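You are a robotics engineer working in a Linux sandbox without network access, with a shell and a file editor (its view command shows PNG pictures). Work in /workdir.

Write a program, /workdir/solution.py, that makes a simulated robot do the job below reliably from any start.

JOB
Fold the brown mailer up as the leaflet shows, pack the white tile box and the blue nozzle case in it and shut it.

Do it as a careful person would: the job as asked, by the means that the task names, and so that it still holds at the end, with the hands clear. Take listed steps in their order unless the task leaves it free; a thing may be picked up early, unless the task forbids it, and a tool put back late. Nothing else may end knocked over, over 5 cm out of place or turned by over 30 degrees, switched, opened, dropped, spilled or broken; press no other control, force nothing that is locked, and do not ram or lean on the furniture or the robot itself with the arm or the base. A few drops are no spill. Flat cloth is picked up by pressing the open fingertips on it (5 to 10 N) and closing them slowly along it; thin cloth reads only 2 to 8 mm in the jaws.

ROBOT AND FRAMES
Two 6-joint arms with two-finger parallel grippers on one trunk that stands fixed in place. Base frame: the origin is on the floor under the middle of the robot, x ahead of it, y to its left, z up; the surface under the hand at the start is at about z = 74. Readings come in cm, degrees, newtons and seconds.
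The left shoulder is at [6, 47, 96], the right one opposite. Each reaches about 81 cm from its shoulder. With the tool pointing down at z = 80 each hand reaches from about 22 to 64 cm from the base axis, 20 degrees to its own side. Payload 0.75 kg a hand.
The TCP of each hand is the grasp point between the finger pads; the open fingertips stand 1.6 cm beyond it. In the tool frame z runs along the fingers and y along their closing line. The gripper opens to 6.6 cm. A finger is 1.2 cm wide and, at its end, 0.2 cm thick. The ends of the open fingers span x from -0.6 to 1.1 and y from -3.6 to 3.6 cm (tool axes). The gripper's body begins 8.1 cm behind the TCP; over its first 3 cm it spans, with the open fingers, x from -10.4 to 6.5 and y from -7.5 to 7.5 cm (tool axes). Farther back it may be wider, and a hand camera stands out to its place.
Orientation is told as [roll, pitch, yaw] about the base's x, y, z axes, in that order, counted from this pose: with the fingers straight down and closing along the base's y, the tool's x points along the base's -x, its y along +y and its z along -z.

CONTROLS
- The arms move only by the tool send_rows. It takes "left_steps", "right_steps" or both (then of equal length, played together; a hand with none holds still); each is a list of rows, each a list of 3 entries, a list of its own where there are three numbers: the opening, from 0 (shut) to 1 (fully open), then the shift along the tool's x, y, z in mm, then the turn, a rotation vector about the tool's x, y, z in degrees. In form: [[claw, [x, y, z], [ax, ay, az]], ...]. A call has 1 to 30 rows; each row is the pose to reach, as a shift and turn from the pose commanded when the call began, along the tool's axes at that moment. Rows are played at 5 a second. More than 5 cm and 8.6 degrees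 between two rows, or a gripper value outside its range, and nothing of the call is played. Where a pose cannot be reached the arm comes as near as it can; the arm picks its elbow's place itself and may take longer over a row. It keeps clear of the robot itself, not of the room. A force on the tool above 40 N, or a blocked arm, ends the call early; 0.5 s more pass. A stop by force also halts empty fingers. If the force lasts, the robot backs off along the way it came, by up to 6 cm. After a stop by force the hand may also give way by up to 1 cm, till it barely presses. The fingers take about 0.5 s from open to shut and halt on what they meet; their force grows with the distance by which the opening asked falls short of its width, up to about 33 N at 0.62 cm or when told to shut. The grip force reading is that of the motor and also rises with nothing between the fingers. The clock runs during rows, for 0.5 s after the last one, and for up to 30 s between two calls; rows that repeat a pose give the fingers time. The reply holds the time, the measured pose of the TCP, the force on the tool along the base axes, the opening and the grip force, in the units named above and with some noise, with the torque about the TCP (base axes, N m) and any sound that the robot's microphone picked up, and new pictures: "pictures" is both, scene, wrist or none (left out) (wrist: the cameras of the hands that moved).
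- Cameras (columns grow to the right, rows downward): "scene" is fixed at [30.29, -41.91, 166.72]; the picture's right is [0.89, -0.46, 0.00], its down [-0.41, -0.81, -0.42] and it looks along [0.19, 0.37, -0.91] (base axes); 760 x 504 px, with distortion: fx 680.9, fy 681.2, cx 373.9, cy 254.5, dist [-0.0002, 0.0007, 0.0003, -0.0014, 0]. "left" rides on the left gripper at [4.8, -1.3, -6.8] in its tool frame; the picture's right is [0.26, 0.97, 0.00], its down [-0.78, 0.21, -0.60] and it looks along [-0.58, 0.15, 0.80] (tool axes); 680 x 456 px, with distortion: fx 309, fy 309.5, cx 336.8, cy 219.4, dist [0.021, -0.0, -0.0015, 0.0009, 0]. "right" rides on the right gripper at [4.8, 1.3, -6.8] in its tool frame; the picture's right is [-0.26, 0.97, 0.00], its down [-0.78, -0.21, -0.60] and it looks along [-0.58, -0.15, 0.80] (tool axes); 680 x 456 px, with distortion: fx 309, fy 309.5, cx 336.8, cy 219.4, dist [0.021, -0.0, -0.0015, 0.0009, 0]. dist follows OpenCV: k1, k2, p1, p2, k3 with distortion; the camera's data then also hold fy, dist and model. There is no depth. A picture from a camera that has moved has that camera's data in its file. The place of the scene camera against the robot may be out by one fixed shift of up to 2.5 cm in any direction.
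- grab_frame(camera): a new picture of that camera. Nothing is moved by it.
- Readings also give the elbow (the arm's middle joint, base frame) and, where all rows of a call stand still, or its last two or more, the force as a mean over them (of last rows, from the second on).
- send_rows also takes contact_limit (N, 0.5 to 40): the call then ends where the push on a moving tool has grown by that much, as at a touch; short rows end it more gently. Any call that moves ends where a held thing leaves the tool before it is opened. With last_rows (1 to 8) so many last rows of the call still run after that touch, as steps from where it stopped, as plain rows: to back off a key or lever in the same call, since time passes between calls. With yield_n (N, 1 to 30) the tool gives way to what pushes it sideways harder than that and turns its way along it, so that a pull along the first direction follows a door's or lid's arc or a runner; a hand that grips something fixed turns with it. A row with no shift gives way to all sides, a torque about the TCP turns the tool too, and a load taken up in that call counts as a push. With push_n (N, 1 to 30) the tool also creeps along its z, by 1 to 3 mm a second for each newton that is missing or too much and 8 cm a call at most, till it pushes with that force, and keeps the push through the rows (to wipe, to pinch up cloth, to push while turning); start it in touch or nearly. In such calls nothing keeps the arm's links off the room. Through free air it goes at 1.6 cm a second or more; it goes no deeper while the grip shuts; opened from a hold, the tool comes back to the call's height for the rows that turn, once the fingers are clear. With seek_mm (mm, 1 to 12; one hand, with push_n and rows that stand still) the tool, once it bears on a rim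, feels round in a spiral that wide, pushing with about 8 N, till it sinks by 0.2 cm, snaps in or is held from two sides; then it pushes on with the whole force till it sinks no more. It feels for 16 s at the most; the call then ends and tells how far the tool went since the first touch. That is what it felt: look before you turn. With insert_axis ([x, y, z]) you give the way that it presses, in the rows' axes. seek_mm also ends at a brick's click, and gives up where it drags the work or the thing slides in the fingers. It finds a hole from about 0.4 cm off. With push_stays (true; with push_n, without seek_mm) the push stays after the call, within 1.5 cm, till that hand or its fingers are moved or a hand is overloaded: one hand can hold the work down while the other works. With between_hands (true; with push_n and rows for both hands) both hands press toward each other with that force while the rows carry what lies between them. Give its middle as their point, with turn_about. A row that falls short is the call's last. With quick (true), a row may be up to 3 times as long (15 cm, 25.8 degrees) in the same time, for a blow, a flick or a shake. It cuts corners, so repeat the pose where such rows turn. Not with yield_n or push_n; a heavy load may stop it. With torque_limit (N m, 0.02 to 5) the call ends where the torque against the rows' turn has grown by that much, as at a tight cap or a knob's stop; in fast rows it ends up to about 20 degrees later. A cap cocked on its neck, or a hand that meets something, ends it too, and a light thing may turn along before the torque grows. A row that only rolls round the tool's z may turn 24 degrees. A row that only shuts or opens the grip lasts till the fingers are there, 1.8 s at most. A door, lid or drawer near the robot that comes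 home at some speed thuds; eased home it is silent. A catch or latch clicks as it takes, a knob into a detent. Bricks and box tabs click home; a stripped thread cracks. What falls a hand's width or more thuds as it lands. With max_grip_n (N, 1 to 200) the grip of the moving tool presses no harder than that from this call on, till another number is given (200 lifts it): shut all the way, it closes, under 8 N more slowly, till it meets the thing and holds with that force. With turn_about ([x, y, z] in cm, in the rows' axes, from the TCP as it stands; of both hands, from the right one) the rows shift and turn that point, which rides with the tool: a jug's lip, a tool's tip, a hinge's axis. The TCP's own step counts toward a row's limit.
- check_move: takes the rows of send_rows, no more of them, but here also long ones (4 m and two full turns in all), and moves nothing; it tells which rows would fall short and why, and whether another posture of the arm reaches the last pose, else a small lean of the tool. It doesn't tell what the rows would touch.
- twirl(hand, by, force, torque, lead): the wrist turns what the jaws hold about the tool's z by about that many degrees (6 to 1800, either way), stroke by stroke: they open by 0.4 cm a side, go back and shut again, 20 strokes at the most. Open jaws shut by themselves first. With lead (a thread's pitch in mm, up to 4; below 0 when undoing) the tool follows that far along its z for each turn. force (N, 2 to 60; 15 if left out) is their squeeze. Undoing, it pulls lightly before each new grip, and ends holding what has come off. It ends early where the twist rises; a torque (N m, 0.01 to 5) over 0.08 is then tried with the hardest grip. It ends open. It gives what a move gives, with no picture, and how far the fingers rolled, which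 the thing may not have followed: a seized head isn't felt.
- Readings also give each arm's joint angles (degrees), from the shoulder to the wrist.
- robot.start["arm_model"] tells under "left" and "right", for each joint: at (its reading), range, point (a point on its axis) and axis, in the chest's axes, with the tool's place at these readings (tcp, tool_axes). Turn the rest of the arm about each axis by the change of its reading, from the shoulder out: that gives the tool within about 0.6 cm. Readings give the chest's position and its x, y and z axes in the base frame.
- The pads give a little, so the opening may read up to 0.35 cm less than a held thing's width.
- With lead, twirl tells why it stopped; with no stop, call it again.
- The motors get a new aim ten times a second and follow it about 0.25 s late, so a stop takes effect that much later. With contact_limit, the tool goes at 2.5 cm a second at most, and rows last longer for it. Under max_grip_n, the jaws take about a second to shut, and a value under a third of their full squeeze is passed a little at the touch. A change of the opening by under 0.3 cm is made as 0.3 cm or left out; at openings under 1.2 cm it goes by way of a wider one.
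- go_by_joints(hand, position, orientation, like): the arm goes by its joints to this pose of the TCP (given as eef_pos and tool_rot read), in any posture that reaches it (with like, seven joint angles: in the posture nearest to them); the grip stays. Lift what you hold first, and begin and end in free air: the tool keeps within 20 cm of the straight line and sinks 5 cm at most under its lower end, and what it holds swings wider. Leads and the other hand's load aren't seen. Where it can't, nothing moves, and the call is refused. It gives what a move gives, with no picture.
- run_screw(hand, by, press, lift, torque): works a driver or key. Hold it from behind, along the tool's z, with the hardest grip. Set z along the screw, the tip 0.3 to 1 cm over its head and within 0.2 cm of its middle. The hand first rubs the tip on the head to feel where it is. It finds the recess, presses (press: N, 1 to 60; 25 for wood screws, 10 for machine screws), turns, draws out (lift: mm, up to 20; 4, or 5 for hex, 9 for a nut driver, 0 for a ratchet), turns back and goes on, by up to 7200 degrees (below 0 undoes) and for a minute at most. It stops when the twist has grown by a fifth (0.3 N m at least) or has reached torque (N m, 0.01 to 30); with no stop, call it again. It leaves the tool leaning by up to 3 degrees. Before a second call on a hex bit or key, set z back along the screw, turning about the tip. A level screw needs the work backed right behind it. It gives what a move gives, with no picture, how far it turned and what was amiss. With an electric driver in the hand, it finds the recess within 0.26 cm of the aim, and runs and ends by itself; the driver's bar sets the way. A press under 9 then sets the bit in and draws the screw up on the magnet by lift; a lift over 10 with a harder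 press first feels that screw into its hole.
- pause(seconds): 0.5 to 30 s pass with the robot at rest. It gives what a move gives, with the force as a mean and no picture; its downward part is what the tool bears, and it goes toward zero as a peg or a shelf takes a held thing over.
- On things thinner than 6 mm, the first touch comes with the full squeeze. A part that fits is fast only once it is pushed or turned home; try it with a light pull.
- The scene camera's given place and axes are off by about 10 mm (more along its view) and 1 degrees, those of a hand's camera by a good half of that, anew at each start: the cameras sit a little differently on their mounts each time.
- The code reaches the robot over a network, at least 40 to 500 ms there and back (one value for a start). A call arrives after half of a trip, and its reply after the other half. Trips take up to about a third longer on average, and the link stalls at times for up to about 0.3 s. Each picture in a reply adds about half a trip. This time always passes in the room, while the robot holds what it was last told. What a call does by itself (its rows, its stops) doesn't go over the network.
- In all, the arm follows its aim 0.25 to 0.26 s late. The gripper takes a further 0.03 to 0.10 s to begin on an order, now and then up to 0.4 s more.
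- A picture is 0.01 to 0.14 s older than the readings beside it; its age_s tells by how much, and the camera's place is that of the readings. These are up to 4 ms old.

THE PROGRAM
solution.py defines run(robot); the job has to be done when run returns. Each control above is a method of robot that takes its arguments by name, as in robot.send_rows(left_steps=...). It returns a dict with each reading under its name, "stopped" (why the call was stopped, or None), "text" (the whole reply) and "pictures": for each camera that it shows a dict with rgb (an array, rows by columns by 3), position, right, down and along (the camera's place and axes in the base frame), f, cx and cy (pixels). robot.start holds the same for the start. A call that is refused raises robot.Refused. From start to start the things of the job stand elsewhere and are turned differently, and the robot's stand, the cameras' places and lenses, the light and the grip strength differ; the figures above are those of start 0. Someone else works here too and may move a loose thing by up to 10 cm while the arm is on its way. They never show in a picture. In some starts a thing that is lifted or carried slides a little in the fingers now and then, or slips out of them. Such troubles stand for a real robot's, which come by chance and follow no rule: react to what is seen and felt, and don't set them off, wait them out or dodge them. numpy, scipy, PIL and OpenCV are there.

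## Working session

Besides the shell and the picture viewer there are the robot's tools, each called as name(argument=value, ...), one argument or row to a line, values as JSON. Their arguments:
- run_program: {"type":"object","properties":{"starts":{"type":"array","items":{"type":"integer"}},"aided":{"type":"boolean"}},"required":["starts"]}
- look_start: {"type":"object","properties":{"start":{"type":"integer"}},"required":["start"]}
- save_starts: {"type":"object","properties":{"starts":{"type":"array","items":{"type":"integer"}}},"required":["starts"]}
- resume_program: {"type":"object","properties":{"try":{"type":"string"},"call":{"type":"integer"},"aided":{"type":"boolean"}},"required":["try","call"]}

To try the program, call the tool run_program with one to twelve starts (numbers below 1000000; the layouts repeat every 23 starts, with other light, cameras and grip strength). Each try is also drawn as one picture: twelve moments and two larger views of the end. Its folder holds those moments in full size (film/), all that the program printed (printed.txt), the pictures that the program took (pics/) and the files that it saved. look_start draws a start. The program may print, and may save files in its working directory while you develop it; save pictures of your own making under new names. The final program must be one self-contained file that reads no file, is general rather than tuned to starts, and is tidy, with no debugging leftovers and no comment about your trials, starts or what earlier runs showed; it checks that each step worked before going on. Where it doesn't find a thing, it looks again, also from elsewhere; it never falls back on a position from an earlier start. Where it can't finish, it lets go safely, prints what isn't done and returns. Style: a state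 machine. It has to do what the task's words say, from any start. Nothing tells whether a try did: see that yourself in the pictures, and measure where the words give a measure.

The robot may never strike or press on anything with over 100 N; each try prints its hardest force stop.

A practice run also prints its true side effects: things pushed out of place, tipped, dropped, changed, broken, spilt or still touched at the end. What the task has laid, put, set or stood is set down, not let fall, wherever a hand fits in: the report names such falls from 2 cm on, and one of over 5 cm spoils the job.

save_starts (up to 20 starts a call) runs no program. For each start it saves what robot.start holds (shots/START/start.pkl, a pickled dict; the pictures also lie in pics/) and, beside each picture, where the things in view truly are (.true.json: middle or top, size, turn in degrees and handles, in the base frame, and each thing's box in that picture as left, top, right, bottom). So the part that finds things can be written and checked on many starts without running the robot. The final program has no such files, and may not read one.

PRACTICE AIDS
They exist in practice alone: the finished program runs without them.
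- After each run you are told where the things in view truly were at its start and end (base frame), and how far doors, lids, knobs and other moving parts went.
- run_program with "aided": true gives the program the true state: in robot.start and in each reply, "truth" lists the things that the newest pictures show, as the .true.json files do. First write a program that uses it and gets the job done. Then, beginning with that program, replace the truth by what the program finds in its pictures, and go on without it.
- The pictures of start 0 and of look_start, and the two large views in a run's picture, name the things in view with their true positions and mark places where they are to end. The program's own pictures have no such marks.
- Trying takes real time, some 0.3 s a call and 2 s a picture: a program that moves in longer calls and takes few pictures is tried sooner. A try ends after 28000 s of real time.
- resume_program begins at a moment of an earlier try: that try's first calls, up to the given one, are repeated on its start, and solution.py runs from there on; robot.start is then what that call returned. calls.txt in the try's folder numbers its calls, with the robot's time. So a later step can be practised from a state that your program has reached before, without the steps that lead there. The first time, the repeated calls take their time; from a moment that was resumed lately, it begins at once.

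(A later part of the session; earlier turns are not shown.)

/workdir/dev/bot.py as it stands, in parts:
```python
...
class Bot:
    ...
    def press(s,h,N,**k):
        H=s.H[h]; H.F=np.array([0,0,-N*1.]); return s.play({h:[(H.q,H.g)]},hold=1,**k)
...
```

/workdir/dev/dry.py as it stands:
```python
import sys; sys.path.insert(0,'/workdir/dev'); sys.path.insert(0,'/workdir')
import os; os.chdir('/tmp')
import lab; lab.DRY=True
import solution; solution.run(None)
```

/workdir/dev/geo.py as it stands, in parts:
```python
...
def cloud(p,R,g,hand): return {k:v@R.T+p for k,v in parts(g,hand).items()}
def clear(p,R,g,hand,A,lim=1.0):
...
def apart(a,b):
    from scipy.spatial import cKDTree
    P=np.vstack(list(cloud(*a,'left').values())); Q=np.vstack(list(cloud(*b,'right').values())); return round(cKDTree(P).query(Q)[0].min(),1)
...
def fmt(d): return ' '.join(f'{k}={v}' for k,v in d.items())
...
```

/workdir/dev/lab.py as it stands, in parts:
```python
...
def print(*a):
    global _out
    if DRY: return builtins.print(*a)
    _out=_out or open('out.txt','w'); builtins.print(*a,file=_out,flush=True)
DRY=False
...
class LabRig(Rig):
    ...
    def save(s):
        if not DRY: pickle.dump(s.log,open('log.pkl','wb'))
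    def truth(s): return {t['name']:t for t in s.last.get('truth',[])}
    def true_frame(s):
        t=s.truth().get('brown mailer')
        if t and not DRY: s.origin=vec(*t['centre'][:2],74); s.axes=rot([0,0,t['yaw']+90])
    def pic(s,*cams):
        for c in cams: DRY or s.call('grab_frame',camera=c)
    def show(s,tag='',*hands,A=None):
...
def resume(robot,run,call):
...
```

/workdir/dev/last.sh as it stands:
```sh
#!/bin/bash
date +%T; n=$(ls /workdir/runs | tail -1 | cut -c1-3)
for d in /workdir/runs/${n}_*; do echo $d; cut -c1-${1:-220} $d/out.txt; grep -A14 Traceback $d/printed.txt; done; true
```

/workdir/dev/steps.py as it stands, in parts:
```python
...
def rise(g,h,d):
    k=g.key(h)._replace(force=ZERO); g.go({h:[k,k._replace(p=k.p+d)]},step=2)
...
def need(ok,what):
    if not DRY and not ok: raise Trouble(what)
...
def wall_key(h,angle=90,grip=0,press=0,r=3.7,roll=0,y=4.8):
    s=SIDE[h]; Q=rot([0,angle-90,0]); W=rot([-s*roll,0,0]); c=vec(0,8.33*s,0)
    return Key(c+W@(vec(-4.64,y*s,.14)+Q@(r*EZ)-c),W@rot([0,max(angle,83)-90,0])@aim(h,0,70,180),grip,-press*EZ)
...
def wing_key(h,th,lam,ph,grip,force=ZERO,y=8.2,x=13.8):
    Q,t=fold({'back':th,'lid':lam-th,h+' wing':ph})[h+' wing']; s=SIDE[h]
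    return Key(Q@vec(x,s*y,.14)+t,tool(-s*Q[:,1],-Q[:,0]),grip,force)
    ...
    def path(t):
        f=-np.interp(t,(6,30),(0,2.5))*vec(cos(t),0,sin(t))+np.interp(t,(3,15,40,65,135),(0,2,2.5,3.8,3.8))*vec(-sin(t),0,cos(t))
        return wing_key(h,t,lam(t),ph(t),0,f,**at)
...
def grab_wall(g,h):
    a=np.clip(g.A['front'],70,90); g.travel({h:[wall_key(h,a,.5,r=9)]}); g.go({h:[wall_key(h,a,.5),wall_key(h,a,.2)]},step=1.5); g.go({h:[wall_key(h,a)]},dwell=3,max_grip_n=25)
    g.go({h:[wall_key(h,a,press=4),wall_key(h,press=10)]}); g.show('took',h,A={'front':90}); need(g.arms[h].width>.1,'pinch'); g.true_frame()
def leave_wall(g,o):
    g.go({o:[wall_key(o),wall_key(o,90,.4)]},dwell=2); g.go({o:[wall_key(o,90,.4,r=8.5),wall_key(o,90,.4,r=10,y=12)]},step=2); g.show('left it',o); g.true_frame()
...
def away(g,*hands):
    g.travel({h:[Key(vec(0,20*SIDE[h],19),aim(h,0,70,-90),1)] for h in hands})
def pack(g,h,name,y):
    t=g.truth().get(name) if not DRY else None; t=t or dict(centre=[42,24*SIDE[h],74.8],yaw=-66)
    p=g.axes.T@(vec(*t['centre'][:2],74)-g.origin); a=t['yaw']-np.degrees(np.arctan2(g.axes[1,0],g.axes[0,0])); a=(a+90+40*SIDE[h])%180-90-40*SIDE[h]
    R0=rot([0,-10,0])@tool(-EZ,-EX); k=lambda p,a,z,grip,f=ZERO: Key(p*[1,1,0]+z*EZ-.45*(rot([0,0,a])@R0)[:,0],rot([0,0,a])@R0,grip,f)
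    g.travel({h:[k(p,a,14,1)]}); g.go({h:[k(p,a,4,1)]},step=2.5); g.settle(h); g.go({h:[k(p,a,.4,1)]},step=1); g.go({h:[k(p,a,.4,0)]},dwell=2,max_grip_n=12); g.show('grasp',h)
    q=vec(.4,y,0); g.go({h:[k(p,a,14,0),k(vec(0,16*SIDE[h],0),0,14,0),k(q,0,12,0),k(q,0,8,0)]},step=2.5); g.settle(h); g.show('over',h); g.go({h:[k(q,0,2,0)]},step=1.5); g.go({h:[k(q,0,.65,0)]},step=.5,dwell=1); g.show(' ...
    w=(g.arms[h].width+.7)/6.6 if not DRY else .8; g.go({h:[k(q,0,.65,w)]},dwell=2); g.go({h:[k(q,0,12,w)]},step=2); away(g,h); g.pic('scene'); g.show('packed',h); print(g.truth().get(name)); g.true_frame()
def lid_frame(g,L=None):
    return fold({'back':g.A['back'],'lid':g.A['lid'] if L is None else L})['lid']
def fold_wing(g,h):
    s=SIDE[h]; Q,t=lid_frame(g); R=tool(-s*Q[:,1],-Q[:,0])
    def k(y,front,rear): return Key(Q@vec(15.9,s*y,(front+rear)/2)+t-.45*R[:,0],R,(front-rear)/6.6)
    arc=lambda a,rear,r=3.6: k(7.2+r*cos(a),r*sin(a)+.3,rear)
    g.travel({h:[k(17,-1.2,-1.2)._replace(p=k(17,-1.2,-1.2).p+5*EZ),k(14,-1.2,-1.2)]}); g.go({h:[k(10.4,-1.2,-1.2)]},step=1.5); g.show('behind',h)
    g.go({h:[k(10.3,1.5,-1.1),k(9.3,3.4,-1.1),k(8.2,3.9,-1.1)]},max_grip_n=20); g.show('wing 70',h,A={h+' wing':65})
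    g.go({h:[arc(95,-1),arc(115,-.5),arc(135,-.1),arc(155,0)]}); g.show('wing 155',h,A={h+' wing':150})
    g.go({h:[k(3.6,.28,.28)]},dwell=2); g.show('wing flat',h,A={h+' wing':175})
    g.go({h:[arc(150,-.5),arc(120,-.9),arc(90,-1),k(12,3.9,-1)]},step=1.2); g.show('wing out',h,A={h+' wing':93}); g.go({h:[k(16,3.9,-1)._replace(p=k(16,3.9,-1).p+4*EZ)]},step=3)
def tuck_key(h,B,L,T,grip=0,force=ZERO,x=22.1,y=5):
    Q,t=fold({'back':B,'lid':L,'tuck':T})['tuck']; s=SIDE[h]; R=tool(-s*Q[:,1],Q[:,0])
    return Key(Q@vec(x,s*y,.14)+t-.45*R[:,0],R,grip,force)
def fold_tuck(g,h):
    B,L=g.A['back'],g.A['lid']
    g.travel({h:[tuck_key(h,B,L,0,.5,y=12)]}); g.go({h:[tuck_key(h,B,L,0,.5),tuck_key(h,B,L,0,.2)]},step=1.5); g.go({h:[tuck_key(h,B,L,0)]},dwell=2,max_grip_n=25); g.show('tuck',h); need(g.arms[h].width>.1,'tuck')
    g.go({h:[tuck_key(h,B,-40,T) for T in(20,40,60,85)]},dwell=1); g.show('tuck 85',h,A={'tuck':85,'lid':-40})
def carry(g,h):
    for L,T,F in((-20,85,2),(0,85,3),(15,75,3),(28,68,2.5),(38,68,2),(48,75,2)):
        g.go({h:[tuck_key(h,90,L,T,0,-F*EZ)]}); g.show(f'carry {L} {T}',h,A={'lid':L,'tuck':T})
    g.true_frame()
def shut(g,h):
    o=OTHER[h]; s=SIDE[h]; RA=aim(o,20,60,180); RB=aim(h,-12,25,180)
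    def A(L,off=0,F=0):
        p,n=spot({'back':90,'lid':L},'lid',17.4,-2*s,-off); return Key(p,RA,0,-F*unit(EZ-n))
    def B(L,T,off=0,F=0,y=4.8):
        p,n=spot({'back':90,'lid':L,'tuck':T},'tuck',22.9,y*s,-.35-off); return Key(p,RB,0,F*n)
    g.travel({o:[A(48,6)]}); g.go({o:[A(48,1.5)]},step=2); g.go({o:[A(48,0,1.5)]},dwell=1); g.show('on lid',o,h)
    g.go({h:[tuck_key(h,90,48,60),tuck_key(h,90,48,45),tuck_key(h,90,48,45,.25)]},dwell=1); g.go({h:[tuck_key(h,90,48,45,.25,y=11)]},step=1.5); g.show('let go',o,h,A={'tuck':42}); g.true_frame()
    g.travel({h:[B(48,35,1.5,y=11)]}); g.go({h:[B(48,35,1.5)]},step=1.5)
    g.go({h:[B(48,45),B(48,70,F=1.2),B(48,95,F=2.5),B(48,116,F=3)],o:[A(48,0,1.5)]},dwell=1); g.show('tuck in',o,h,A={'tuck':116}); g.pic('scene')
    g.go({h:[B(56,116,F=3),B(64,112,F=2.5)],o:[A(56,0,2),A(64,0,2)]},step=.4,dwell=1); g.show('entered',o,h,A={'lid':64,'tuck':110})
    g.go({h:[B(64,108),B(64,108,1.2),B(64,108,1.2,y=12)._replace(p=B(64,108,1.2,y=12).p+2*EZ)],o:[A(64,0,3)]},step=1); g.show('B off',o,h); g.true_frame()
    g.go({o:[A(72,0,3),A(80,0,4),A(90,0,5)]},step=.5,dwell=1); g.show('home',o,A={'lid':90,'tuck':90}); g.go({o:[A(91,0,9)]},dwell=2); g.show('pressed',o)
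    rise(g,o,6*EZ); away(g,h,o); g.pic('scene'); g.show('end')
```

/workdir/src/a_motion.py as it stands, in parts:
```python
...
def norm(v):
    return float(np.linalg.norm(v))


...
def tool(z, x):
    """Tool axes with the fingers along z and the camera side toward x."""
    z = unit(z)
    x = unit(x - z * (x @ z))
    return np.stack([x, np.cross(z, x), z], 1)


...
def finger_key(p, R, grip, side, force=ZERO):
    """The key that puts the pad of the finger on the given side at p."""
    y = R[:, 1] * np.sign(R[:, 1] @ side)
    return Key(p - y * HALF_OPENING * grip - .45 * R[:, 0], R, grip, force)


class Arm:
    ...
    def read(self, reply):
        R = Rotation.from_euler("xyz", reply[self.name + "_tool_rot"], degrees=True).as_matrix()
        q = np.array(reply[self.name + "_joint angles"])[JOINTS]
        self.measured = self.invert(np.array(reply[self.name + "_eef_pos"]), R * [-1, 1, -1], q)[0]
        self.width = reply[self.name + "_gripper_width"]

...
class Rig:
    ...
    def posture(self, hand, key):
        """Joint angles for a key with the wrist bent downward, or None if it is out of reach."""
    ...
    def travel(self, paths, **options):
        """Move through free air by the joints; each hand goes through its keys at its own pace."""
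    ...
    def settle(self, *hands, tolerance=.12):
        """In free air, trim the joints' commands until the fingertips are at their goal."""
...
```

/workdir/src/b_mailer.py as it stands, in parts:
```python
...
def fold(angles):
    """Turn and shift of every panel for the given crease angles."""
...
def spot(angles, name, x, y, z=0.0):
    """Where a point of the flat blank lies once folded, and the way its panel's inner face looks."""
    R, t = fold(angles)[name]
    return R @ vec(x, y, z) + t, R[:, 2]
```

```bash
cd /workdir; cat > dev/l2.sh <<'E'
/workdir/dev/last.sh 400 | sed -E 's/ [lr](O|I|FE|BE|P)=[0-9-]+\??//g' | cut -c1-${1:-190}
E
chmod +x dev/l2.sh; dev/l2.sh 200
```

```text
13:09:52
/workdir/runs/042_start11
#147 down t=318.6 |l[0.8 2.6 0.8] d[0.  0.1 0.1] F[-5  9  9] w4.45 |box[35.9, -1.1] 3 F=90 B=89 L=-42 lW=17
#151 packed t=324.4 |l[-0.1 20.  19.2] d[-0.1 -0.   0.2] F[ 7 -7  1] w6.59 |box[35.8, -0.9] 3 F=90? B=89? L=-42 lW=17
#158 grasp t=340.7 |r[  6.  -23.3   0.4] d[ 0.2  0.1 -0.1] F[-4 -2  2] w0.0 |box[35.8, -0.9] 3 F=90? B=89 L=-42 lW=17
#162 over t=350.2 |r[ 0.8 -2.9  8. ] d[-0. -0. -0.] F[ 2  1 -8] w0.0 |box[35.8, -0.9] 3 F=90 B=89 L=-42 lW=17?
#164 down t=353.8 |r[ 0.7 -2.9  0.6] d[-0.1 -0.  -0.1] F[-3 -5  3] w0.0 |box[35.8, -0.9] 3 F=90 B=89 L=-42 lW=17?
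#168 packed t=359.8 |r[  0.1 -20.1  19.2] d[ 0.1 -0.1  0.2] F[9 5 1] w6.59 |box[35.8, -0.9] 3 F=90? B=89? L=-42 lW=17
{'name': 'blue nozzle case', 'centre': [41.9, -30.6, 74.9], 'size': [6.0, 4.0, 1.8], 'yaw': -121.0, 'tilt': 0, 'foot_top_z': [74.0, 75.8]}
#172 took t=370.5 |l[-4.7  5.3  3.4] d[-0.1  0.5 -0.5] F[-3  3 10] w0.2 |box[35.6, -0.7] 3 F=90 B=89 L=-42 lW=17
#174 behind t=376.7 |r[  9.5 -10.2   9.7] d[0.  0.2 0.3] F[-7 -3  6] w0.0 |box[35.6, -0.7] 3 F=90 B=89 L=-42 lW=17? rW=2
#175 wing 70 t=379.6 |r[ 8.2 -8.6 11.1] d[ 0.6 -0.4 -0.1] F[-1 -3 -9] w5.03 |box[35.7, -0.7] 3 t4 F=91 B=91 L=-22 lW=17 rW=26
#176 wing 155 t=382.1 |r[ 8.6 -4.5 11.2] d[ 0.6 -0.5  0.3] F[-6 -6  6] w1.79 |box[35.7, -0.6] 4 t2 F=91 B=91 L=-16 lW=17 rW=26
#177 wing flat t=383.9 |r[ 8.8 -3.8 10.7] d[ 0.4 -0.2  0.3] F[-8 -5  7] w0.0 |box[35.7, -0.6] 3 t2 F=91 B=91 L=-21 lW=17? rW=16
#178 wing out t=386.6 |r[  7.6 -11.9  11.2] d[ 0.1  0.1 -0. ] F[  8   4 -10] w4.88 |box[35.5, -0.7] 2 t2 F=91 B=91 L=-21 lW=17 rW=13
#181 left it t=392.4 |l[-4.5 12.1 10.2] d[0.1 0.1 0. ] F[ 7 -9 -4] w2.61 |box[35.5, -0.7] 2 F=90 B=91? L=-28 lW=17 rW=10
#185 took t=405.6 |r[-4.8 -4.6  3.8] d[-0.1  0.2 -0.1] F[ 0  2 15] w0.2 |box[35.4, -0.7] 2 F=90 B=91 L=-28? lW=17 rW=10
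#188 behind t=415.6 |l[ 7.9 10.3 10.8] d[-0.3 -0.1  0.2] F[-6  4  6] w0.0 |box[35.4, -0.7] 2 F=90 B=91 L=-28 lW=17 rW=10
#189 wing 70 t=417.9 |l[ 6.2  8.6 11.6] d[ 0.3  0.4 -0.2] F[-1  4 -8] w5.03 |box[35.4, -0.8] 2 t2 F=91 B=91 L=-20 lW=67 rW=10?
#190 wing 155 t=420.5 |l[ 6.8  4.2 11.6] d[ 0.4  0.3 -0. ] F[-7  7  6] w1.79 |box[35.4, -0.8] 2 F=90 B=90 L=-29 lW=153 rW=10?
#191 wing flat t=422.2 |l[ 7.4  3.9 11.3] d[0.5 0.3 0. ] F[-9  8  9] w0.62 |box[35.5, -0.9] 1 F=90 B=90 L=-29 lW=172 rW=10?
#192 wing out t=424.9 |l[ 5.8 12.  12.1] d[-0.1 -0.   0.2] F[  7  -4 -11] w4.95 |box[35.5, -0.9] 1 F=90 B=90 L=-29? lW=92 rW=10
#196 tuck t=437.1 |l[10.1  4.8 15.4] d[-0.1 -0.2 -0.2] F[-7  5  3] w0.2 |box[35.5, -0.9] 1 F=90 B=90 L=-30 lW=92 rW=10
#197 tuck 85 t=441.1 |l[ 8.6  4.9 15. ] d[-0.3 -0.1  0.5] F[ 7 -4 -1] w0.2 |box[35.5, -0.9] 1 F=90 B=90 L=-32 lW=92 T=75 rW=10
#199 left it t=445.6 |r[ -4.5 -11.9  10.3] d[0.2 0.1 0.2] F[ 7  8 -5] w2.69 |box[35.5, -0.9] 1 F=90? B=90 L=-31 lW=92 T=75 rW=10
#201 carry -20 85 t=450.9 |l[ 5.7  5.1 15.6] d[-0.2  0.1  0.1] F[ 8 -4 -2] w0.2 |box[35.4, -0.9] 0 F=90 B=90 L=-15 lW=95 T=78 rW=10
#202 carry 0 85 t=452.9 |l[ 2.2  5.  15.2] d[-0.5  0.  -0.1] F[ 6 -2 -1] w0.2 |box[35.5, -1.0] 0 F=90 B=90 L=7 lW=93 T=78 rW=10
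#203 carry 15 75 t=454.6 |l[-0.1  5.  14.4] d[-0.5 -0.  -0.5] F[ 6 -5  0] w0.2 |box[35.7, -1.1] -1 F=90 B=90 L=24 lW=92 T=65 rW=10
#204 carry 28 68 t=456.3 |l[-1.8  5.1 13.4] d[-0.3  0.1 -0.5] F[ 2 -1  3] w0.2 |box[35.7, -1.1] 0 F=90 B=90 L=35 lW=92 T=60 rW=10
#205 carry 38 68 t=457.8 |l[-2.9  5.1 12.4] d[-0.2  0.1 -0.4] F[ 1 -1  5] w0.2 |box[35.7, -1.1] 0 t1 F=90 B=90 L=43 lW=92 T=60 rW=8
#206 carry 48 75 t=459.4 |l[-3.9  4.9 10.9] d[-0.2 -0.1 -0.3] F[ 2 -1  4] w0.2 |box[35.8, -1.3] -1 t3 F=90 B=90 L=52 lW=92 T=66 rW=3
#209 on lid t=465.7 |r[-0.5 -2.1 10.6] d[-0.3 -0.1 -0.2] F[ 9 10 -3] w0.0 |l[-4.5  5.2 10.8] d[-0.3 -0.1 -0.4] F[1 0 4] w0.2 |box[35.8, -1.3] -1 t3 F=90 B=91 L=52 lW=92 T=66 rW=2
#211 let go t=470.2 |r[-0.4 -2.1 10.8] d[-0.2 -0.1  0. ] F[7 6 1] w0.0 |l[-3.9 11.  12.4] d[ 0.  -0.   0.3] F[  6  -4 -10] w1.72 |box[35.7, -1.5] -2 F=90 B=91 L=48 lW=92 T=45 rW=5
#214 tuck in t=479.3 |r[-0.6 -2.1 10.7] d[-0.4 -0.1 -0.2] F[ 6  6 -4] w0.0 |l[-1.8  5.5  9.5] d[1.6 0.7 0.2] F[-6  4  6] w0.0 |box[38.1, -2.8] -25 F=90 B=91? L=58 lW=92 T=57
#216 entered t=482.5 |r[-1.4 -2.1  9.2] d[-0.1 -0.1 -0.1] F[-3 -3  4] w0.0 |l[-2.6  5.6  7.1] d[1.5 0.8 0.1] F[ 2 -2  5] w0.0 |box[38.2, -3.0] -27 F=90 B=91 L=70 lW=92? T=52 rW=-10
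#217 B off t=485.9 |r[-1.5 -2.2  9. ] d[-0.2 -0.2 -0.3] F[0 0 4] w0.0 |l[-5.7 11.9  9.5] d[-0.2 -0.1  0.3] F[ 5 -5 -8] w0.0 |box[38.1, -3.1] -27 F=90 B=91 L=71 lW=92? T=45 rW=-11
#218 home t=488.9 |r[-2.5 -2.   6.7] d[-0.5  0.   0.3] F[ 0 -3 17] w0.0 |box[38.4, -3.0] -26 F=90 B=91 L=87 lW=92? T=29 rW=-24
#219 pressed t=490.4 |r[-2.5 -2.   6.6] d[-0.5  0.   0.4] F[-1 -2 19] w0.0 |box[38.4, -3.0] -26 F=90 B=91 L=87 lW=92? T=24 rW=-24
#222 end t=497.1 |box[37.6, -2.9] -32 F=90 B=91 L=46 lW=92? T=35 rW=-8
```

```bash
cd /workdir; python3 - <<'E'
s=open('dev/steps.py').read()
a=s.index("def pack("); b=s.index("def lid_frame")
s=s[:a]+'''def pack(g,h,name,y):
    R0=rot([0,-10,0])@tool(-EZ,-EX); k=lambda p,a,z,grip,f=ZERO: Key(p*[1,1,0]+z*EZ-.45*(rot([0,0,a])@R0)[:,0],rot([0,0,a])@R0,grip,f)
    def where():
        t=g.truth().get(name) if not DRY else None; t=t or dict(centre=[42,24*SIDE[h],74.8],yaw=-66)
        p=g.axes.T@(vec(*t['centre'][:2],74)-g.origin); a=t['yaw']-np.degrees(np.arctan2(g.axes[1,0],g.axes[0,0])); return p,(a+90+40*SIDE[h])%180-90-40*SIDE[h]
    p,a=where(); g.travel({h:[k(p,a,14,1)]}); g.go({h:[k(p,a,6,1)]},step=2.5); g.pic(h); p,a=where(); g.go({h:[k(p,a,4,1)]},step=2.5); g.settle(h); p,a=where()
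    g.go({h:[k(p,a,3,1),k(p,a,.4,1)]},step=1); g.go({h:[k(p,a,.4,0)]},dwell=2,max_grip_n=12); g.show('grasp',h); need(g.arms[h].width>3,'grasp')
    q=vec(.4,y,0); g.go({h:[k(p,a,14,0),k(vec(0,16*SIDE[h],0),0,14,0),k(q,0,12,0),k(q,0,8,0)]},step=2.5); g.settle(h); g.show('over',h); g.go({h:[k(q,0,2,0)]},step=1.5); g.go({h:[k(q,0,.65,0)]},step=.5,dwell=1); g.show('down',h)
    w=(g.arms[h].width+.7)/6.6 if not DRY else .8; g.go({h:[k(q,0,.65,w)]},dwell=2); g.go({h:[k(q,0,12,w)]},step=2); away(g,h); g.pic('scene'); g.show('packed',h); print(g.truth().get(name)); g.true_frame()
def bend_wing(g,h):
    B=g.A['back']; lam=B+g.A['lid']; w=g.A.get(h+' wing',0); k=lambda ph,grip,y=8.6: wing_key(h,B,lam,ph,grip,y=y,x=15.4)
    g.travel({h:[k(w,.5,15)._replace(p=k(w,.5,15).p+4*EZ),k(w,.5,14)]}); g.go({h:[k(w,.5),k(w,.2)]},step=1.5); g.go({h:[k(w,0)]},dwell=2,max_grip_n=33); g.show('wing held',h)
    g.go({h:[k(a,0) for a in(20,35,52)]},dwell=1); g.show('wing bent',h,A={h+' wing':50}); g.go({h:[k(22,0),k(22,.3)]}); g.go({h:[k(22,.3,14)]},step=2); g.show('wing left',h,A={h+' wing':20})
'''+s[b:]
s=s.replace("g.travel({h:[k(17,-1.2,-1.2)._replace(p=k(17,-1.2,-1.2).p+5*EZ),k(14,-1.2,-1.2)]}); g.go({h:[k(10.4,-1.2,-1.2)]},step=1.5)","g.travel({h:[k(14,-1,-1)]}); g.go({h:[k(10.2,-.6,-.6)]},step=1.5)")
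s=s.replace("[k(10.3,1.5,-1.1),k(9.3,3.4,-1.1),k(8.2,3.9,-1.1)]","[k(10.1,1.3,-1.1),k(9.1,3.1,-1.1),k(8.1,3.8,-1.1)]")
s=s.replace("force=ZERO,x=22.1,y=5)","force=ZERO,x=22.6,y=5.2)")
s=s.replace("((-20,85,2),(0,85,3),(15,75,3),(28,68,2.5),(38,68,2),(48,75,2))","((-20,85,2),(0,85,3),(15,80,3),(28,75,2.5),(36,75,2),(42,85,2))")
a=s.index("def shut(")
s=s[:a]+'''def corner(o,L,T,gap=0,F=0,dt=3.3,dl=3.9,tilt=None):
    A={'back':90,'lid':L,'tuck':T}; a=spot(A,'tuck',19.7+dt,0,0)[0]; b=spot(A,'lid',19.7-dl,0,0)[0]; c=b-a
    R=rot([0,-np.degrees(np.arctan2(c[2],c[0])),0])@aim(o,0,85,180); return Key((a+b)/2-.45*R[:,0],R,min(1,(norm(c)+gap)/6.6),-F*EZ)
def shut(g,h):
    o=OTHER[h]; k=corner(o,45,78,1)
    g.travel({o:[k._replace(p=k.p+8*EZ)]}); g.go({o:[k._replace(p=k.p+1.5*EZ)]},step=2); g.settle(o); g.go({o:[k]}); g.go({o:[corner(o,45,80,0,1)]},dwell=2,max_grip_n=20); g.show('on corner',o,h,A={'lid':45,'tuck':80})
    g.go({h:[tuck_key(h,90,45,78),tuck_key(h,90,45,78,.12)]},dwell=1); g.show('opened',o,h); g.go({h:[tuck_key(h,90,45,78,.12,y=10)]},step=1); g.show('let go',o,h); g.true_frame(); g.pic('scene')
    for L,T in((46,92),(48,104),(50,113),(56,113),(63,112)):
        g.go({o:[corner(o,L,T,0,1.5,dl=3.9+.04*(L-45))]},step=.4,turn=3,dwell=1); g.show(f'corner {L} {T}',o,A={'lid':L,'tuck':T})
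    g.true_frame(); R=rot([0,-10,0])@aim(o,0,85,180); press=lambda L,F,a=15.2: finger_key(spot({'back':90,'lid':L},'lid',a,0,0)[0],R,1,EX,-F*EZ)
    g.go({o:[press(63,2)]},step=.4,dwell=1); g.show('open',o)
    for L,F in((72,3),(81,4),(90,5),(91,9)): g.go({o:[press(L,F)]},step=.4,dwell=1); g.show(f'press {L}',o,A={'lid':L,'tuck':90})
    rise(g,o,6*EZ); g.show('lifted',o); away(g,h,o); g.pic('scene'); g.show('end')
'''
open('dev/steps.py','w').write(s)
E
cat > solution.py <<'E'
import sys; sys.path.insert(0,'/workdir/dev')
from steps import *
def run(robot):
    g=resume(robot,'042_start11',151); g.true_frame()
    try: body(g)
    except Trouble as e: print('TROUBLE',e); g.pic('scene')
    finally: g.save()
def body(g):
    pack(g,'right','blue nozzle case',-2.9)
    grab_wall(g,'left'); bend_wing(g,'right'); fold_wing(g,'right'); need(g.A['right wing']>85,'wing'); leave_wall(g,'left'); grab_wall(g,'right'); fold_wing(g,'left'); fold_tuck(g,'left'); leave_wall(g,'right'); away(g,'right')
    carry(g,'left'); shut(g,'left')
E
python3 dev/dry.py 2>&1 | grep -E "PATH|Trou|TROU|Error|^wing (held|bent|left)|corner|^open|^press|tuck" | cut -c1-230
```

```text
wing held t=41 apart=14.2 | r [ 7.9 -8.6  9.7] q[  23   51  100  108   78 -112] tip+/rW=-0.1 tip-/rW=-0.1 f+/rW=-0.1 f-/rW=-0.1
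wing bent t=44 apart=10.1 | r [ 7.1 -8.1 10.4] q[  45   25  121  170   22 -146] tip+/rW=-0.1 tip-/rW=-0.2 f+/rW=-0.0 f-/rW=-0.3
wing left t=48 apart=16.1 | r [  6.  -13.5  11.4] q[  22   32  123  118   61 -120] 
   PATH in fold_wing apart 17.1 r:tip+/rW=0.9
   PATH in grab_wall apart 10.3 r:tip+/rP=0.6 r:tip+/F=0.9 r:tip+/rI=0.7 r:tip+/rFE=1.0
   PATH in fold_wing apart 11.5 l:tip+/lW=0.9 l:tip-/lW=0.9
tuck t=102 apart=13.8 | l [12.5  5.2 14.6] q[ 25  48  92 117  72  77] tip+/T=-0.1 tip-/T=-0.1 f+/T=-0.1 f-/T=-0.1
tuck 85 t=107 apart=11.5 | l [ 8.9  5.2 14.8] q[ 28  44 101 121  72 -16] tip+/T=-0.1 tip-/T=-0.1 f+/T=-0.1 f+/lW=0.4 f-/T=-0.1
on corner t=131 apart=4.6 | r [-1.7 -0.4 10.3] q[ 55  43  63  10  74 138] tip+/L=-0.2 tip-/T=-0.1 | l [-3.3  5.2 11.4] q[  39   42  122  136   79 -117] tip+/T=-0.1 tip-/T=-0.2 f+/T=-0.2 f+/lW=0.4 f-/T=-0.2
opened t=133 apart=4.5 | r [-1.7 -0.4 10.3] q[ 55  43  63  10  74 138] tip+/L=-0.2 tip-/T=-0.1 | l [-3.7  5.2 11.2] q[  40   42  123  136   80 -114] tip+/T=0.2 tip-/T=0.3 f+/T=0.2 f+/lW=0.3 f-/T=0.3
corner 46 92 t=136 apart=8.5 | r [-1.5 -0.4  9.9] q[ 57  40  68   5  67 140] tip+/L=-0.2 tip-/T=-0.0
corner 48 104 t=137 apart=8.0 | r [-1.3 -0.4  9.5] q[ 59  38  73   0  61 144] tip+/L=-0.2 tip-/T=0.0
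corner 50 113 t=139 apart=7.5 | r [-1.1 -0.4  9.1] q[ 60  37  76  -5  56 147] tip+/L=-0.2 tip-/T=0.1
corner 56 113 t=140 apart=6.9 | r [-1.3 -0.4  8.5] q[ 62  36  80  -9  52 151] tip+/L=-0.1 tip-/T=0.1 f-/T=0.6
corner 63 112 t=142 apart=6.2 | r [-1.4 -0.4  7.7] q[ 63  36  83 -15  48 156] tip+/L=-0.1 tip-/T=0.1 f-/T=0.6
open t=143 apart=6.4 | r [-2.5 -0.4  7.8] q[ 62  36  81  -8  52 151] tip+/L=-0.1
press 72 t=145 apart=6.0 | r [-2.8 -0.4  7.1] q[ 63  37  82  -8  51 152] tip+/L=-0.1
press 81 t=146 apart=5.6 | r [-3.  -0.4  6.5] q[ 63  37  82  -8  50 152] tip+/L=-0.1
press 90 t=148 apart=5.3 | r [-3.1 -0.4  5.8] q[ 63  38  83  -9  49 152] tip+/L=-0.1
press 91 t=149 apart=5.3 | r [-3.1 -0.4  5.7] q[ 63  38  83  -9  49 152] tip+/L=-0.1
```

```bash
cd /workdir; sed -i 's/for a in(20,35,52)/for a in(20,35,44)/' dev/steps.py; python3 dev/dry.py 2>&1 | grep -E "Trou|TROU|Error|^wing bent" | cut -c1-130
```

```text
wing bent t=44 apart=11.8 | r [ 7.2 -8.2 10.3] q[  40   27  121  151   31 -132] tip+/rW=-0.4 tip-/rW=0.0 f+/rW=-0.7 f-/rW=0.2
```

resume_program(
  try="042_start11",
  call=151,
  aided=true,
)

```text
start 11: the program ran to its end; ended at 401 s after 37 calls; force stops 0; side effects: lab mailer front is still touched; picture: runs/043_start11/film.png
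truly, at the start (base frame, cm): brown mailer middle [32.0, 5.1, 74.1], turned -94.0 degrees; white tile box middle [40.5, 28.8, 74.8], turned -66.0 degrees; brown mailer inside top [32.4, 5.1, 74.3], turned -94.0 degrees; blue nozzle case middle [42.2, -24.0, 74.9], turned -121.0 degrees; brown mailer right inner wall middle [30.8, -13.0, 74.1], turned to -0.0 degrees (shut 90.0, open 0.0); brown mailer right wall top middle [31.0, -9.7, 74.1], turned to -0.0 degrees (shut 90.0, open 0.0); brown mailer left inner wall middle [33.2, 23.1, 74.1], turned to -0.0 degrees (shut 90.0, open 0.0); brown mailer right outer wall middle [31.2, -6.3, 74.1], turned to -0.0 degrees (shut 90.0, open 0.0); brown mailer right back ear middle [38.9, -5.4, 74.1], turned to 0.0 degrees (shut 90.0, open 0.0); brown mailer left wall top middle [33.0, 19.8, 74.1], turned to -0.0 degrees (shut 90.0, open 0.0); brown mailer left back ear middle [40.2, 14.6, 74.1], turned to 0.0 degrees (shut 90.0, open 0.0); brown mailer left outer wall middle [32.8, 16.5, 74.1], turned to -0.0 degrees (shut 90.0, open 0.0); brown mailer right front ear middle [23.8, -4.4, 74.1], turned to -0.0 degrees (shut 90.0, open 0.0); brown mailer left lid wing middle [47.8, 13.5, 74.1], turned to 0.0 degrees (shut 90.0, open 0.0); brown mailer right lid wing middle [46.5, -5.3, 74.1], turned to 0.0 degrees (shut 90.0, open 0.0); brown mailer back wall middle [39.7, 4.6, 74.1], turned to -0.0 degrees (shut 90.0, open 0.0)
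truly, at the end (base frame, cm): brown mailer middle [35.6, -0.8, 74.2], turned -87.0 degrees; white tile box middle [35.8, 1.9, 75.2], turned 3.0 degrees; brown mailer inside top [36.0, -0.8, 74.3], turned -87.0 degrees; blue nozzle case middle [36.1, -3.4, 75.2], turned -177.0 degrees; brown mailer left inner wall middle [35.2, 6.8, 77.3], turned to 90.9 degrees (shut 90.0, open 0.0); brown mailer left outer wall middle [35.2, 7.5, 77.2], turned to 89.5 degrees (shut 90.0, open 0.0); brown mailer front wall middle [31.0, -1.1, 77.2], turned to 89.7 degrees (shut 90.0, open 0.0); brown mailer right lid wing middle [41.7, -9.8, 84.7], turned to 20.8 degrees (shut 90.0, open 0.0); brown mailer back wall middle [40.2, -0.6, 77.2], turned to 91.1 degrees (shut 90.0, open 0.0); brown mailer left lid wing middle [40.8, 8.8, 84.6], turned to 17.2 degrees (shut 90.0, open 0.0); brown mailer lid middle [41.9, -0.5, 84.4], turned to -24.6 degrees (shut 90.0, open 0.0); brown mailer right inner wall middle [36.0, -8.4, 77.3], turned to 92.1 degrees (shut 90.0, open 0.0); brown mailer right wall top middle [36.0, -8.8, 80.3], turned to 87.2 degrees (shut 90.0, open 0.0); brown mailer right outer wall middle [36.1, -9.1, 77.2], turned to 89.5 degrees (shut 90.0, open 0.0); brown mailer tuck flap middle [44.8, -0.3, 91.0], turned to 0.0 degrees (shut 90.0, open 0.0); leaflet middle [70.9, -5.9, 87.3], turned -91.0 degrees
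truly, parts that move: brown mailer right inner wall turns from 90 (shut) to 0 (open) degrees: -0 at the start, -0 to 92.1 on the way, 92.1 at the end; brown mailer right wall top turns from 90 (shut) to 0 (open) degrees: -0 at the start, -0 to 87.2 on the way, 87.2 at the end; brown mailer left inner wall turns from 90 (shut) to 0 (open) degrees: -0 at the start, -0 to 90.9 on the way, 90.9 at the end; brown mailer right outer wall turns from 90 (shut) to 0 (open) degrees: -0 at the start, -0 to 89.6 on the way, 89.5 at the end; brown mailer right back ear turns from 90 (shut) to 0 (open) degrees: 0 at the start, 0 to 0 on the way, 0 at the end; brown mailer left wall top turns from 90 (shut) to 0 (open) degrees: -0 at the start, -0 to 88.5 on the way, 88.4 at the end; brown mailer left back ear turns from 90 (shut) to 0 (open) degrees: 0 at the start, 0 to 89.4 on the way, 89.4 at the end; brown mailer left outer wall turns from 90 (shut) to 0 (open) degrees: -0 at the start, -0 to 89.5 on the way, 89.5 at the end
```

```bash
cd /workdir; dev/l2.sh 200
```

```text
13:18:32
/workdir/runs/043_start11
#160 grasp t=340.7 |r[  4.4 -29.3   0.3] d[-0.4  0.3 -0.2] F[-4  0  5] w3.94 |box[35.8, -0.9] 3 F=90 B=89 L=-42 lW=17
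#164 over t=350.2 |r[ 1.  -2.7  8.2] d[0.1 0.2 0.1] F[ 3  3 -6] w3.94 |box[35.8, -0.9] 3 F=90 B=89 L=-42 lW=17
#166 down t=353.8 |r[ 0.7 -2.8  0.9] d[-0.1  0.1  0.1] F[0 1 6] w3.94 |box[35.8, -0.9] 3 F=90 B=89 L=-42 lW=17
#170 packed t=359.9 |r[  0.3 -20.   19.2] d[ 0.3 -0.   0.2] F[10  4 -1] w6.59 |box[35.8, -1.1] 3 F=90 B=89 L=-42 lW=17
{'name': 'blue nozzle case', 'centre': [36.1, -3.7, 75.2], 'size': [6.0, 4.0, 1.8], 'yaw': -177.0, 'tilt': 0, 'foot_top_z': [74.3, 76.1]}
#174 took t=370.9 |l[-4.8  5.1  3.4] d[-0.2  0.3 -0.5] F[-2  1 10] w0.2 |box[35.6, -1.1] 3 F=90 B=89 L=-42 lW=17
#177 wing held t=380.2 |r[ 7.7 -8.3  9.7] d[-0.1  0.3  0. ] F[-5 -3  7] w0.2 |box[35.5, -1.0] 3 t1 F=90 B=90 L=-43 lW=17
#178 wing bent t=383.0 |r[ 7.  -8.2 10.2] d[-0.2 -0.  -0.1] F[ 8  4 -8] w0.2 |box[35.5, -1.1] 2 t1 F=90 B=90 L=-44 lW=17 rW=43
#180 wing left t=386.6 |r[  6.  -13.4  11.4] d[-0.   0.1 -0. ] F[  7   3 -10] w1.99 |box[35.5, -1.0] 3 F=90 B=90 L=-43 lW=17 rW=19
#182 behind t=389.7 |r[ 9.  -9.7  9.7] d[-0.   0.5 -0.1] F[-8 -3  6] w0.0 |box[35.5, -1.0] 2 F=90 B=90 L=-43 lW=17 rW=19
#183 wing 70 t=391.8 |r[ 8.1 -8.9 10.9] d[ 0.5 -0.8 -0.3] F[ 10  -1 -13] w4.88 |box[35.6, -0.9] 4 t3 F=91 B=90 L=-29 lW=17 rW=45
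#184 wing 155 t=394.4 |r[10.1 -5.8 11.3] d[ 2.2 -1.9  0.4] F[ -6 -11   8] w1.79 |box[36.2, -0.3] 8 F=90 B=91 L=-27 lW=17 rW=33
#185 wing flat t=396.1 |r[ 9.  -4.  10.6] d[ 0.6 -0.4  0.1] F[-8 -7  5] w0.0 |box[36.0, -0.5] 6 F=90 B=91 L=-23 lW=17 rW=30
#186 wing out t=398.8 |r[  7.4 -11.8  11.1] d[-0.1  0.2 -0.1] F[  8   3 -10] w4.88 |box[35.6, -0.8] 3 t1 F=90 B=91 L=-22 lW=17 rW=22
TROUBLE wing
```

```bash
cd /workdir; cat > /tmp/t.py <<'E'
import sys; sys.path.insert(0,'/workdir/dev')
import lab; lab.DRY=True
from steps import *
g=resume(None,'043_start11',174); g.origin=vec(35.5,0,74); g.axes=np.eye(3)
def key(h,lam,ph,tau,cam):
    Q,t=fold({'back':90,'lid':lam-90,h+' wing':ph})[h+' wing']; s=SIDE[h]
    R=tool(-Q[:,0]*cos(tau)-s*Q[:,1]*sin(tau),cam*s*Q[:,1]); return Key(Q@vec(16.2,s*10.1,.14)+t-.45*R[:,0],R,0)
for h in('right',):
  for tau in(25,38):
   for cam in(1,-1):
    print(h,tau,cam)
    for lam,ph in((46,0),(56,40),(66,80),(70,105),(70,130),(70,145)):
        k=key(h,lam,ph,tau,cam); q=g.posture(h,k)
        A={'B':90,'F':90,'L':lam-90,h[0]+'W':ph,**{s+n:90 for s in'lr' for n in('O','P','I','FE','BE')}}
        P=np.vstack(list(geo.cloud(*k[:3],h).values()))
        print(lam,ph,q if q is None else q.round(),'maxX',P[:,0].max().round(),geo.apart(wall_key('left')[:3],k[:3]),geo.fmt({a:b for a,b in geo.clear(*k[:3],h,A,.8).items() if a[-1]!='W'}))
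E
python3 /tmp/t.py
```

```text
right 25 1
46 0 [ 29.  60.  43.  43.  99. -54.] maxX 27.0 15.5 
56 40 [ 37.  39.  71.  26.  72. -18.] maxX 20.0 13.4 
66 80 [49. 34. 74.  2. 66. 37.] maxX 15.0 8.0 
70 105 [54. 40. 63. -8. 77. 67.] maxX 14.0 5.3 
70 130 [55. 55. 37. -9. 99. 89.] maxX 15.0 3.8 f+/T=0.4 rail/T=0.1
70 145 None maxX 15.0 2.5 tip+/L=0.8 f+/L=0.3 f+/T=-0.7 rail/T=-2.4
right 25 -1
46 0 [ 28.  59.  47.  43.  97. 124.] maxX 27.0 15.5 
56 40 [ 37.  37.  75.  26.  70. 161.] maxX 17.0 13.4 
66 80 [  50.   33.   77.    2.   65. -142.] maxX 10.0 7.8 
70 105 [  55.   40.   65.   -8.   76. -112.] maxX 9.0 5.1 
70 130 [ 56.  55.  37.  -9.  99. -90.] maxX 11.0 1.5 rail/T=0.0
70 145 None maxX 14.0 0.1 f-/L=0.6 f-/T=0.0 rail/T=-2.6
right 38 1
46 0 [ 26.  53.  62.  52.  86. -64.] maxX 26.0 15.6 
56 40 [ 37.  30.  88.  33.  53. -25.] maxX 18.0 13.5 
66 80 [53. 28. 86. -9. 51. 47.] maxX 13.0 7.1 
70 105 [ 59.  37.  71. -21.  70.  77.] maxX 11.0 4.1 
70 130 [ 59.  56.  37. -21. 100.  92.] maxX 12.0 1.7 rail/T=0.3
70 145 None maxX 13.0 0.8 f+/L=0.7 f+/T=0.3 rail/T=-2.2
right 38 -1
46 0 [ 26.  52.  65.  52.  85. 114.] maxX 25.0 15.6 
56 40 [ 36.  29.  91.  34.  51. 154.] maxX 15.0 13.5 
66 80 [  53.   27.   88.  -10.   50. -132.] maxX 8.0 7.0 
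70 105 [  60.   37.   72.  -21.   70. -102.] maxX 7.0 3.6 
70 130 [ 60.  57.  37. -21.  99. -87.] maxX 10.0 0.2 rail/T=0.4
70 145 None maxX 12.0 0.1 rail/T=-2.3
```

```bash
cd /workdir; python3 - <<'E'
s=open('dev/steps.py').read()
a=s.index("def bend_wing("); b=s.index("def lid_frame")
s=s[:a]+'''def bend_wing(g,h):
    B=g.A['back']; lam=B+g.A['lid']; w=g.A.get(h+' wing',0); s=SIDE[h]
    def k(lam,ph,grip=0,back=0):
        Q,t=fold({'back':B,'lid':lam-B,h+' wing':ph})[h+' wing']; R=tool(-Q[:,0]*cos(28)-s*Q[:,1]*sin(28),s*Q[:,1])
        return Key(Q@vec(15.8,s*9.9,.14)+t-.45*R[:,0]-back*R[:,2],R,grip)
    a=k(lam,w,.5,4); g.travel({h:[a._replace(p=a.p+3*EZ+3*s*EY),a]}); g.go({h:[k(lam,w,.5),k(lam,w,.2)]},step=1.5); g.go({h:[k(lam,w)]},dwell=2,max_grip_n=33); g.show('wing held',h); need(g.arms[h].width>.1,'wing')
    g.go({h:[k(np.interp(a,(w,100),(lam,68)),a) for a in(30,50,70,90,105,120)]},dwell=1); g.show('wing bent',h,A={h+' wing':118,'lid':68-B}); g.go({h:[k(62,90),k(54,60),k(54,60,.3)]}); g.go({h:[k(54,60,.3,4.5)]},step=2); g.show('wing left',h,A={h+' wing':58,'lid':54-B})
'''+s[b:]
a=s.index("    g.travel({h:[k(14,-1,-1)]})"); b=s.index("    g.go({h:[arc(95,-1)")
s=s[:a]+'''    a=k(14,3.4,-1.2); g.travel({h:[a._replace(p=a.p+4*EZ+2*s*EY),a]}); g.go({h:[k(9.5,3.4,-1.2)]},step=1.5,max_grip_n=20); g.show('behind',h)
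'''+s[b:]
s=s.replace("[arc(95,-1),arc(115,-.5)","[arc(75,-1.1),arc(95,-1),arc(115,-.5)")
open('dev/steps.py','w').write(s)
E
cat > solution.py <<'E'
import sys; sys.path.insert(0,'/workdir/dev')
from steps import *
def run(robot):
    g=resume(robot,'043_start11',174); g.true_frame()
    try: body(g)
    except Trouble as e: print('TROUBLE',e); g.pic('scene')
    finally: g.save()
def body(g):
    bend_wing(g,'right'); fold_wing(g,'right'); need(g.A['right wing']>85,'wing'); leave_wall(g,'left'); grab_wall(g,'right'); bend_wing(g,'left'); fold_wing(g,'left'); fold_tuck(g,'left'); leave_wall(g,'right'); away(g,'right')
    carry(g,'left'); shut(g,'left')
E
python3 dev/dry.py 2>&1 | grep -E "PATH|Trou|TROU|Error|^wing (held|bent|left)|behind" | cut -c1-230
```

```text
wing held t=7 apart=15.0 | r [ 8.3 -9.5 10.1] q[ 28  59  45  43  97 -57] tip+/rW=-0.1 tip-/rW=-0.1 f+/rW=-0.1 f-/rW=-0.1
wing bent t=12 apart=3.3 | r [ 4.8 -6.  11.9] q[ 54  48  52 -11  88  78] tip+/rW=-0.1 tip-/rW=-0.3 f+/rW=-0.1 f-/rW=-0.3 rail/T=0.6
wing left t=17 apart=13.1 | r [ 7.  -9.4 16. ] q[38 36 66 17 78  4] 
behind t=22 apart=12.8 | r [ 7.2 -9.5 11.3] q[  22   48  103  107   79 -119] tip+/rW=-0.0
   PATH in grab_wall apart 10.3 r:tip+/rP=0.6 r:tip+/F=0.8 r:tip+/rO=0.9 r:tip+/rI=0.7 r:tip+/rFE=0.9
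wing held t=54 apart=14.3 | l [ 7.3  9.4 10.9] q[ 31  43  70  42  76 -44] tip+/lW=-0.1 tip-/lW=-0.1 f+/lW=-0.1 f-/lW=-0.1
wing bent t=59 apart=3.4 | l [ 4.8  6.  11.9] q[53 52 43 -6 95 83] tip+/lW=-0.3 tip-/lW=-0.1 f+/lW=-0.3 f-/lW=-0.1 rail/T=0.6
wing left t=64 apart=13.2 | l [ 7.   9.4 16. ] q[38 35 67 22 77 11] 
behind t=70 apart=12.9 | l [ 7.2  9.5 11.3] q[  24   46  109  119   78 -123] tip-/lW=-0.0
```

resume_program(
  try="043_start11",
  call=174,
  aided=true,
)

```text
start 11: the program ran to its end; ended at 531 s after 66 calls; force stops 0; side effects: none; picture: runs/044_start11/film.png
truly, at the start (base frame, cm): brown mailer middle [32.0, 5.1, 74.1], turned -94.0 degrees; white tile box middle [40.5, 28.8, 74.8], turned -66.0 degrees; brown mailer inside top [32.4, 5.1, 74.3], turned -94.0 degrees; blue nozzle case middle [42.2, -24.0, 74.9], turned -121.0 degrees; brown mailer right inner wall middle [30.8, -13.0, 74.1], turned to -0.0 degrees (shut 90.0, open 0.0); brown mailer right wall top middle [31.0, -9.7, 74.1], turned to -0.0 degrees (shut 90.0, open 0.0); brown mailer left inner wall middle [33.2, 23.1, 74.1], turned to -0.0 degrees (shut 90.0, open 0.0); brown mailer right outer wall middle [31.2, -6.3, 74.1], turned to -0.0 degrees (shut 90.0, open 0.0); brown mailer right back ear middle [38.9, -5.4, 74.1], turned to 0.0 degrees (shut 90.0, open 0.0); brown mailer left wall top middle [33.0, 19.8, 74.1], turned to -0.0 degrees (shut 90.0, open 0.0); brown mailer left back ear middle [40.2, 14.6, 74.1], turned to 0.0 degrees (shut 90.0, open 0.0); brown mailer left outer wall middle [32.8, 16.5, 74.1], turned to -0.0 degrees (shut 90.0, open 0.0); brown mailer right front ear middle [23.8, -4.4, 74.1], turned to -0.0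 degrees (shut 90.0, open 0.0); brown mailer left lid wing middle [47.8, 13.5, 74.1], turned to 0.0 degrees (shut 90.0, open 0.0); brown mailer right lid wing middle [46.5, -5.3, 74.1], turned to 0.0 degrees (shut 90.0, open 0.0); brown mailer back wall middle [39.7, 4.6, 74.1], turned to -0.0 degrees (shut 90.0, open 0.0)
truly, at the end (base frame, cm): brown mailer middle [39.3, -1.0, 74.1], turned -85.0 degrees; white tile box middle [39.0, 1.9, 75.1], turned 4.0 degrees; brown mailer inside top [39.7, -1.0, 74.3], turned -85.0 degrees; blue nozzle case middle [39.4, -3.6, 75.2], turned -175.0 degrees; brown mailer right lid wing middle [39.7, -8.1, 81.6], turned to 91.9 degrees (shut 90.0, open 0.0); brown mailer right wall top middle [40.0, -9.0, 80.3], turned to 87.2 degrees (shut 90.0, open 0.0); brown mailer left lid wing middle [38.4, 6.1, 81.6], turned to 91.8 degrees (shut 90.0, open 0.0); brown mailer left wall top middle [38.6, 7.0, 80.3], turned to 88.4 degrees (shut 90.0, open 0.0); brown mailer right outer wall middle [40.0, -9.3, 77.2], turned to 89.6 degrees (shut 90.0, open 0.0); brown mailer right inner wall middle [40.0, -8.6, 77.3], turned to 92.1 degrees (shut 90.0, open 0.0); brown mailer left outer wall middle [38.6, 7.3, 77.2], turned to 89.5 degrees (shut 90.0, open 0.0); brown mailer right back ear middle [42.6, -8.7, 77.0], turned to 89.4 degrees (shut 90.0, open 0.0); brown mailer tuck flap middle [34.5, -1.4, 86.3], turned to 42.4 degrees (shut 90.0, open 0.0); brown mailer lid middle [40.5, -0.9, 83.3], turned to 46.6 degrees (shut 90.0, open 0.0); brown mailer front wall middle [34.7, -1.4, 77.2], turned to 90.2 degrees (shut 90.0, open 0.0); brown mailer back wall middle [43.9, -0.6, 77.2], turned to 91.2 degrees (shut 90.0, open 0.0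)
truly, parts that move: brown mailer right inner wall turns from 90 (shut) to 0 (open) degrees: -0 at the start, -0 to 92.1 on the way, 92.1 at the end; brown mailer right wall top turns from 90 (shut) to 0 (open) degrees: -0 at the start, -0 to 87.2 on the way, 87.2 at the end; brown mailer left inner wall turns from 90 (shut) to 0 (open) degrees: -0 at the start, -0 to 91 on the way, 91 at the end; brown mailer right outer wall turns from 90 (shut) to 0 (open) degrees: -0 at the start, -0 to 89.6 on the way, 89.6 at the end; brown mailer right back ear turns from 90 (shut) to 0 (open) degrees: 0 at the start, 0 to 89.4 on the way, 89.4 at the end; brown mailer left wall top turns from 90 (shut) to 0 (open) degrees: -0 at the start, -0 to 88.5 on the way, 88.4 at the end; brown mailer left back ear turns from 90 (shut) to 0 (open) degrees: 0 at the start, 0 to 89.4 on the way, 89.4 at the end; brown mailer left outer wall turns from 90 (shut) to 0 (open) degrees: -0 at the start, -0 to 89.5 on the way, 89.5 at the end
```

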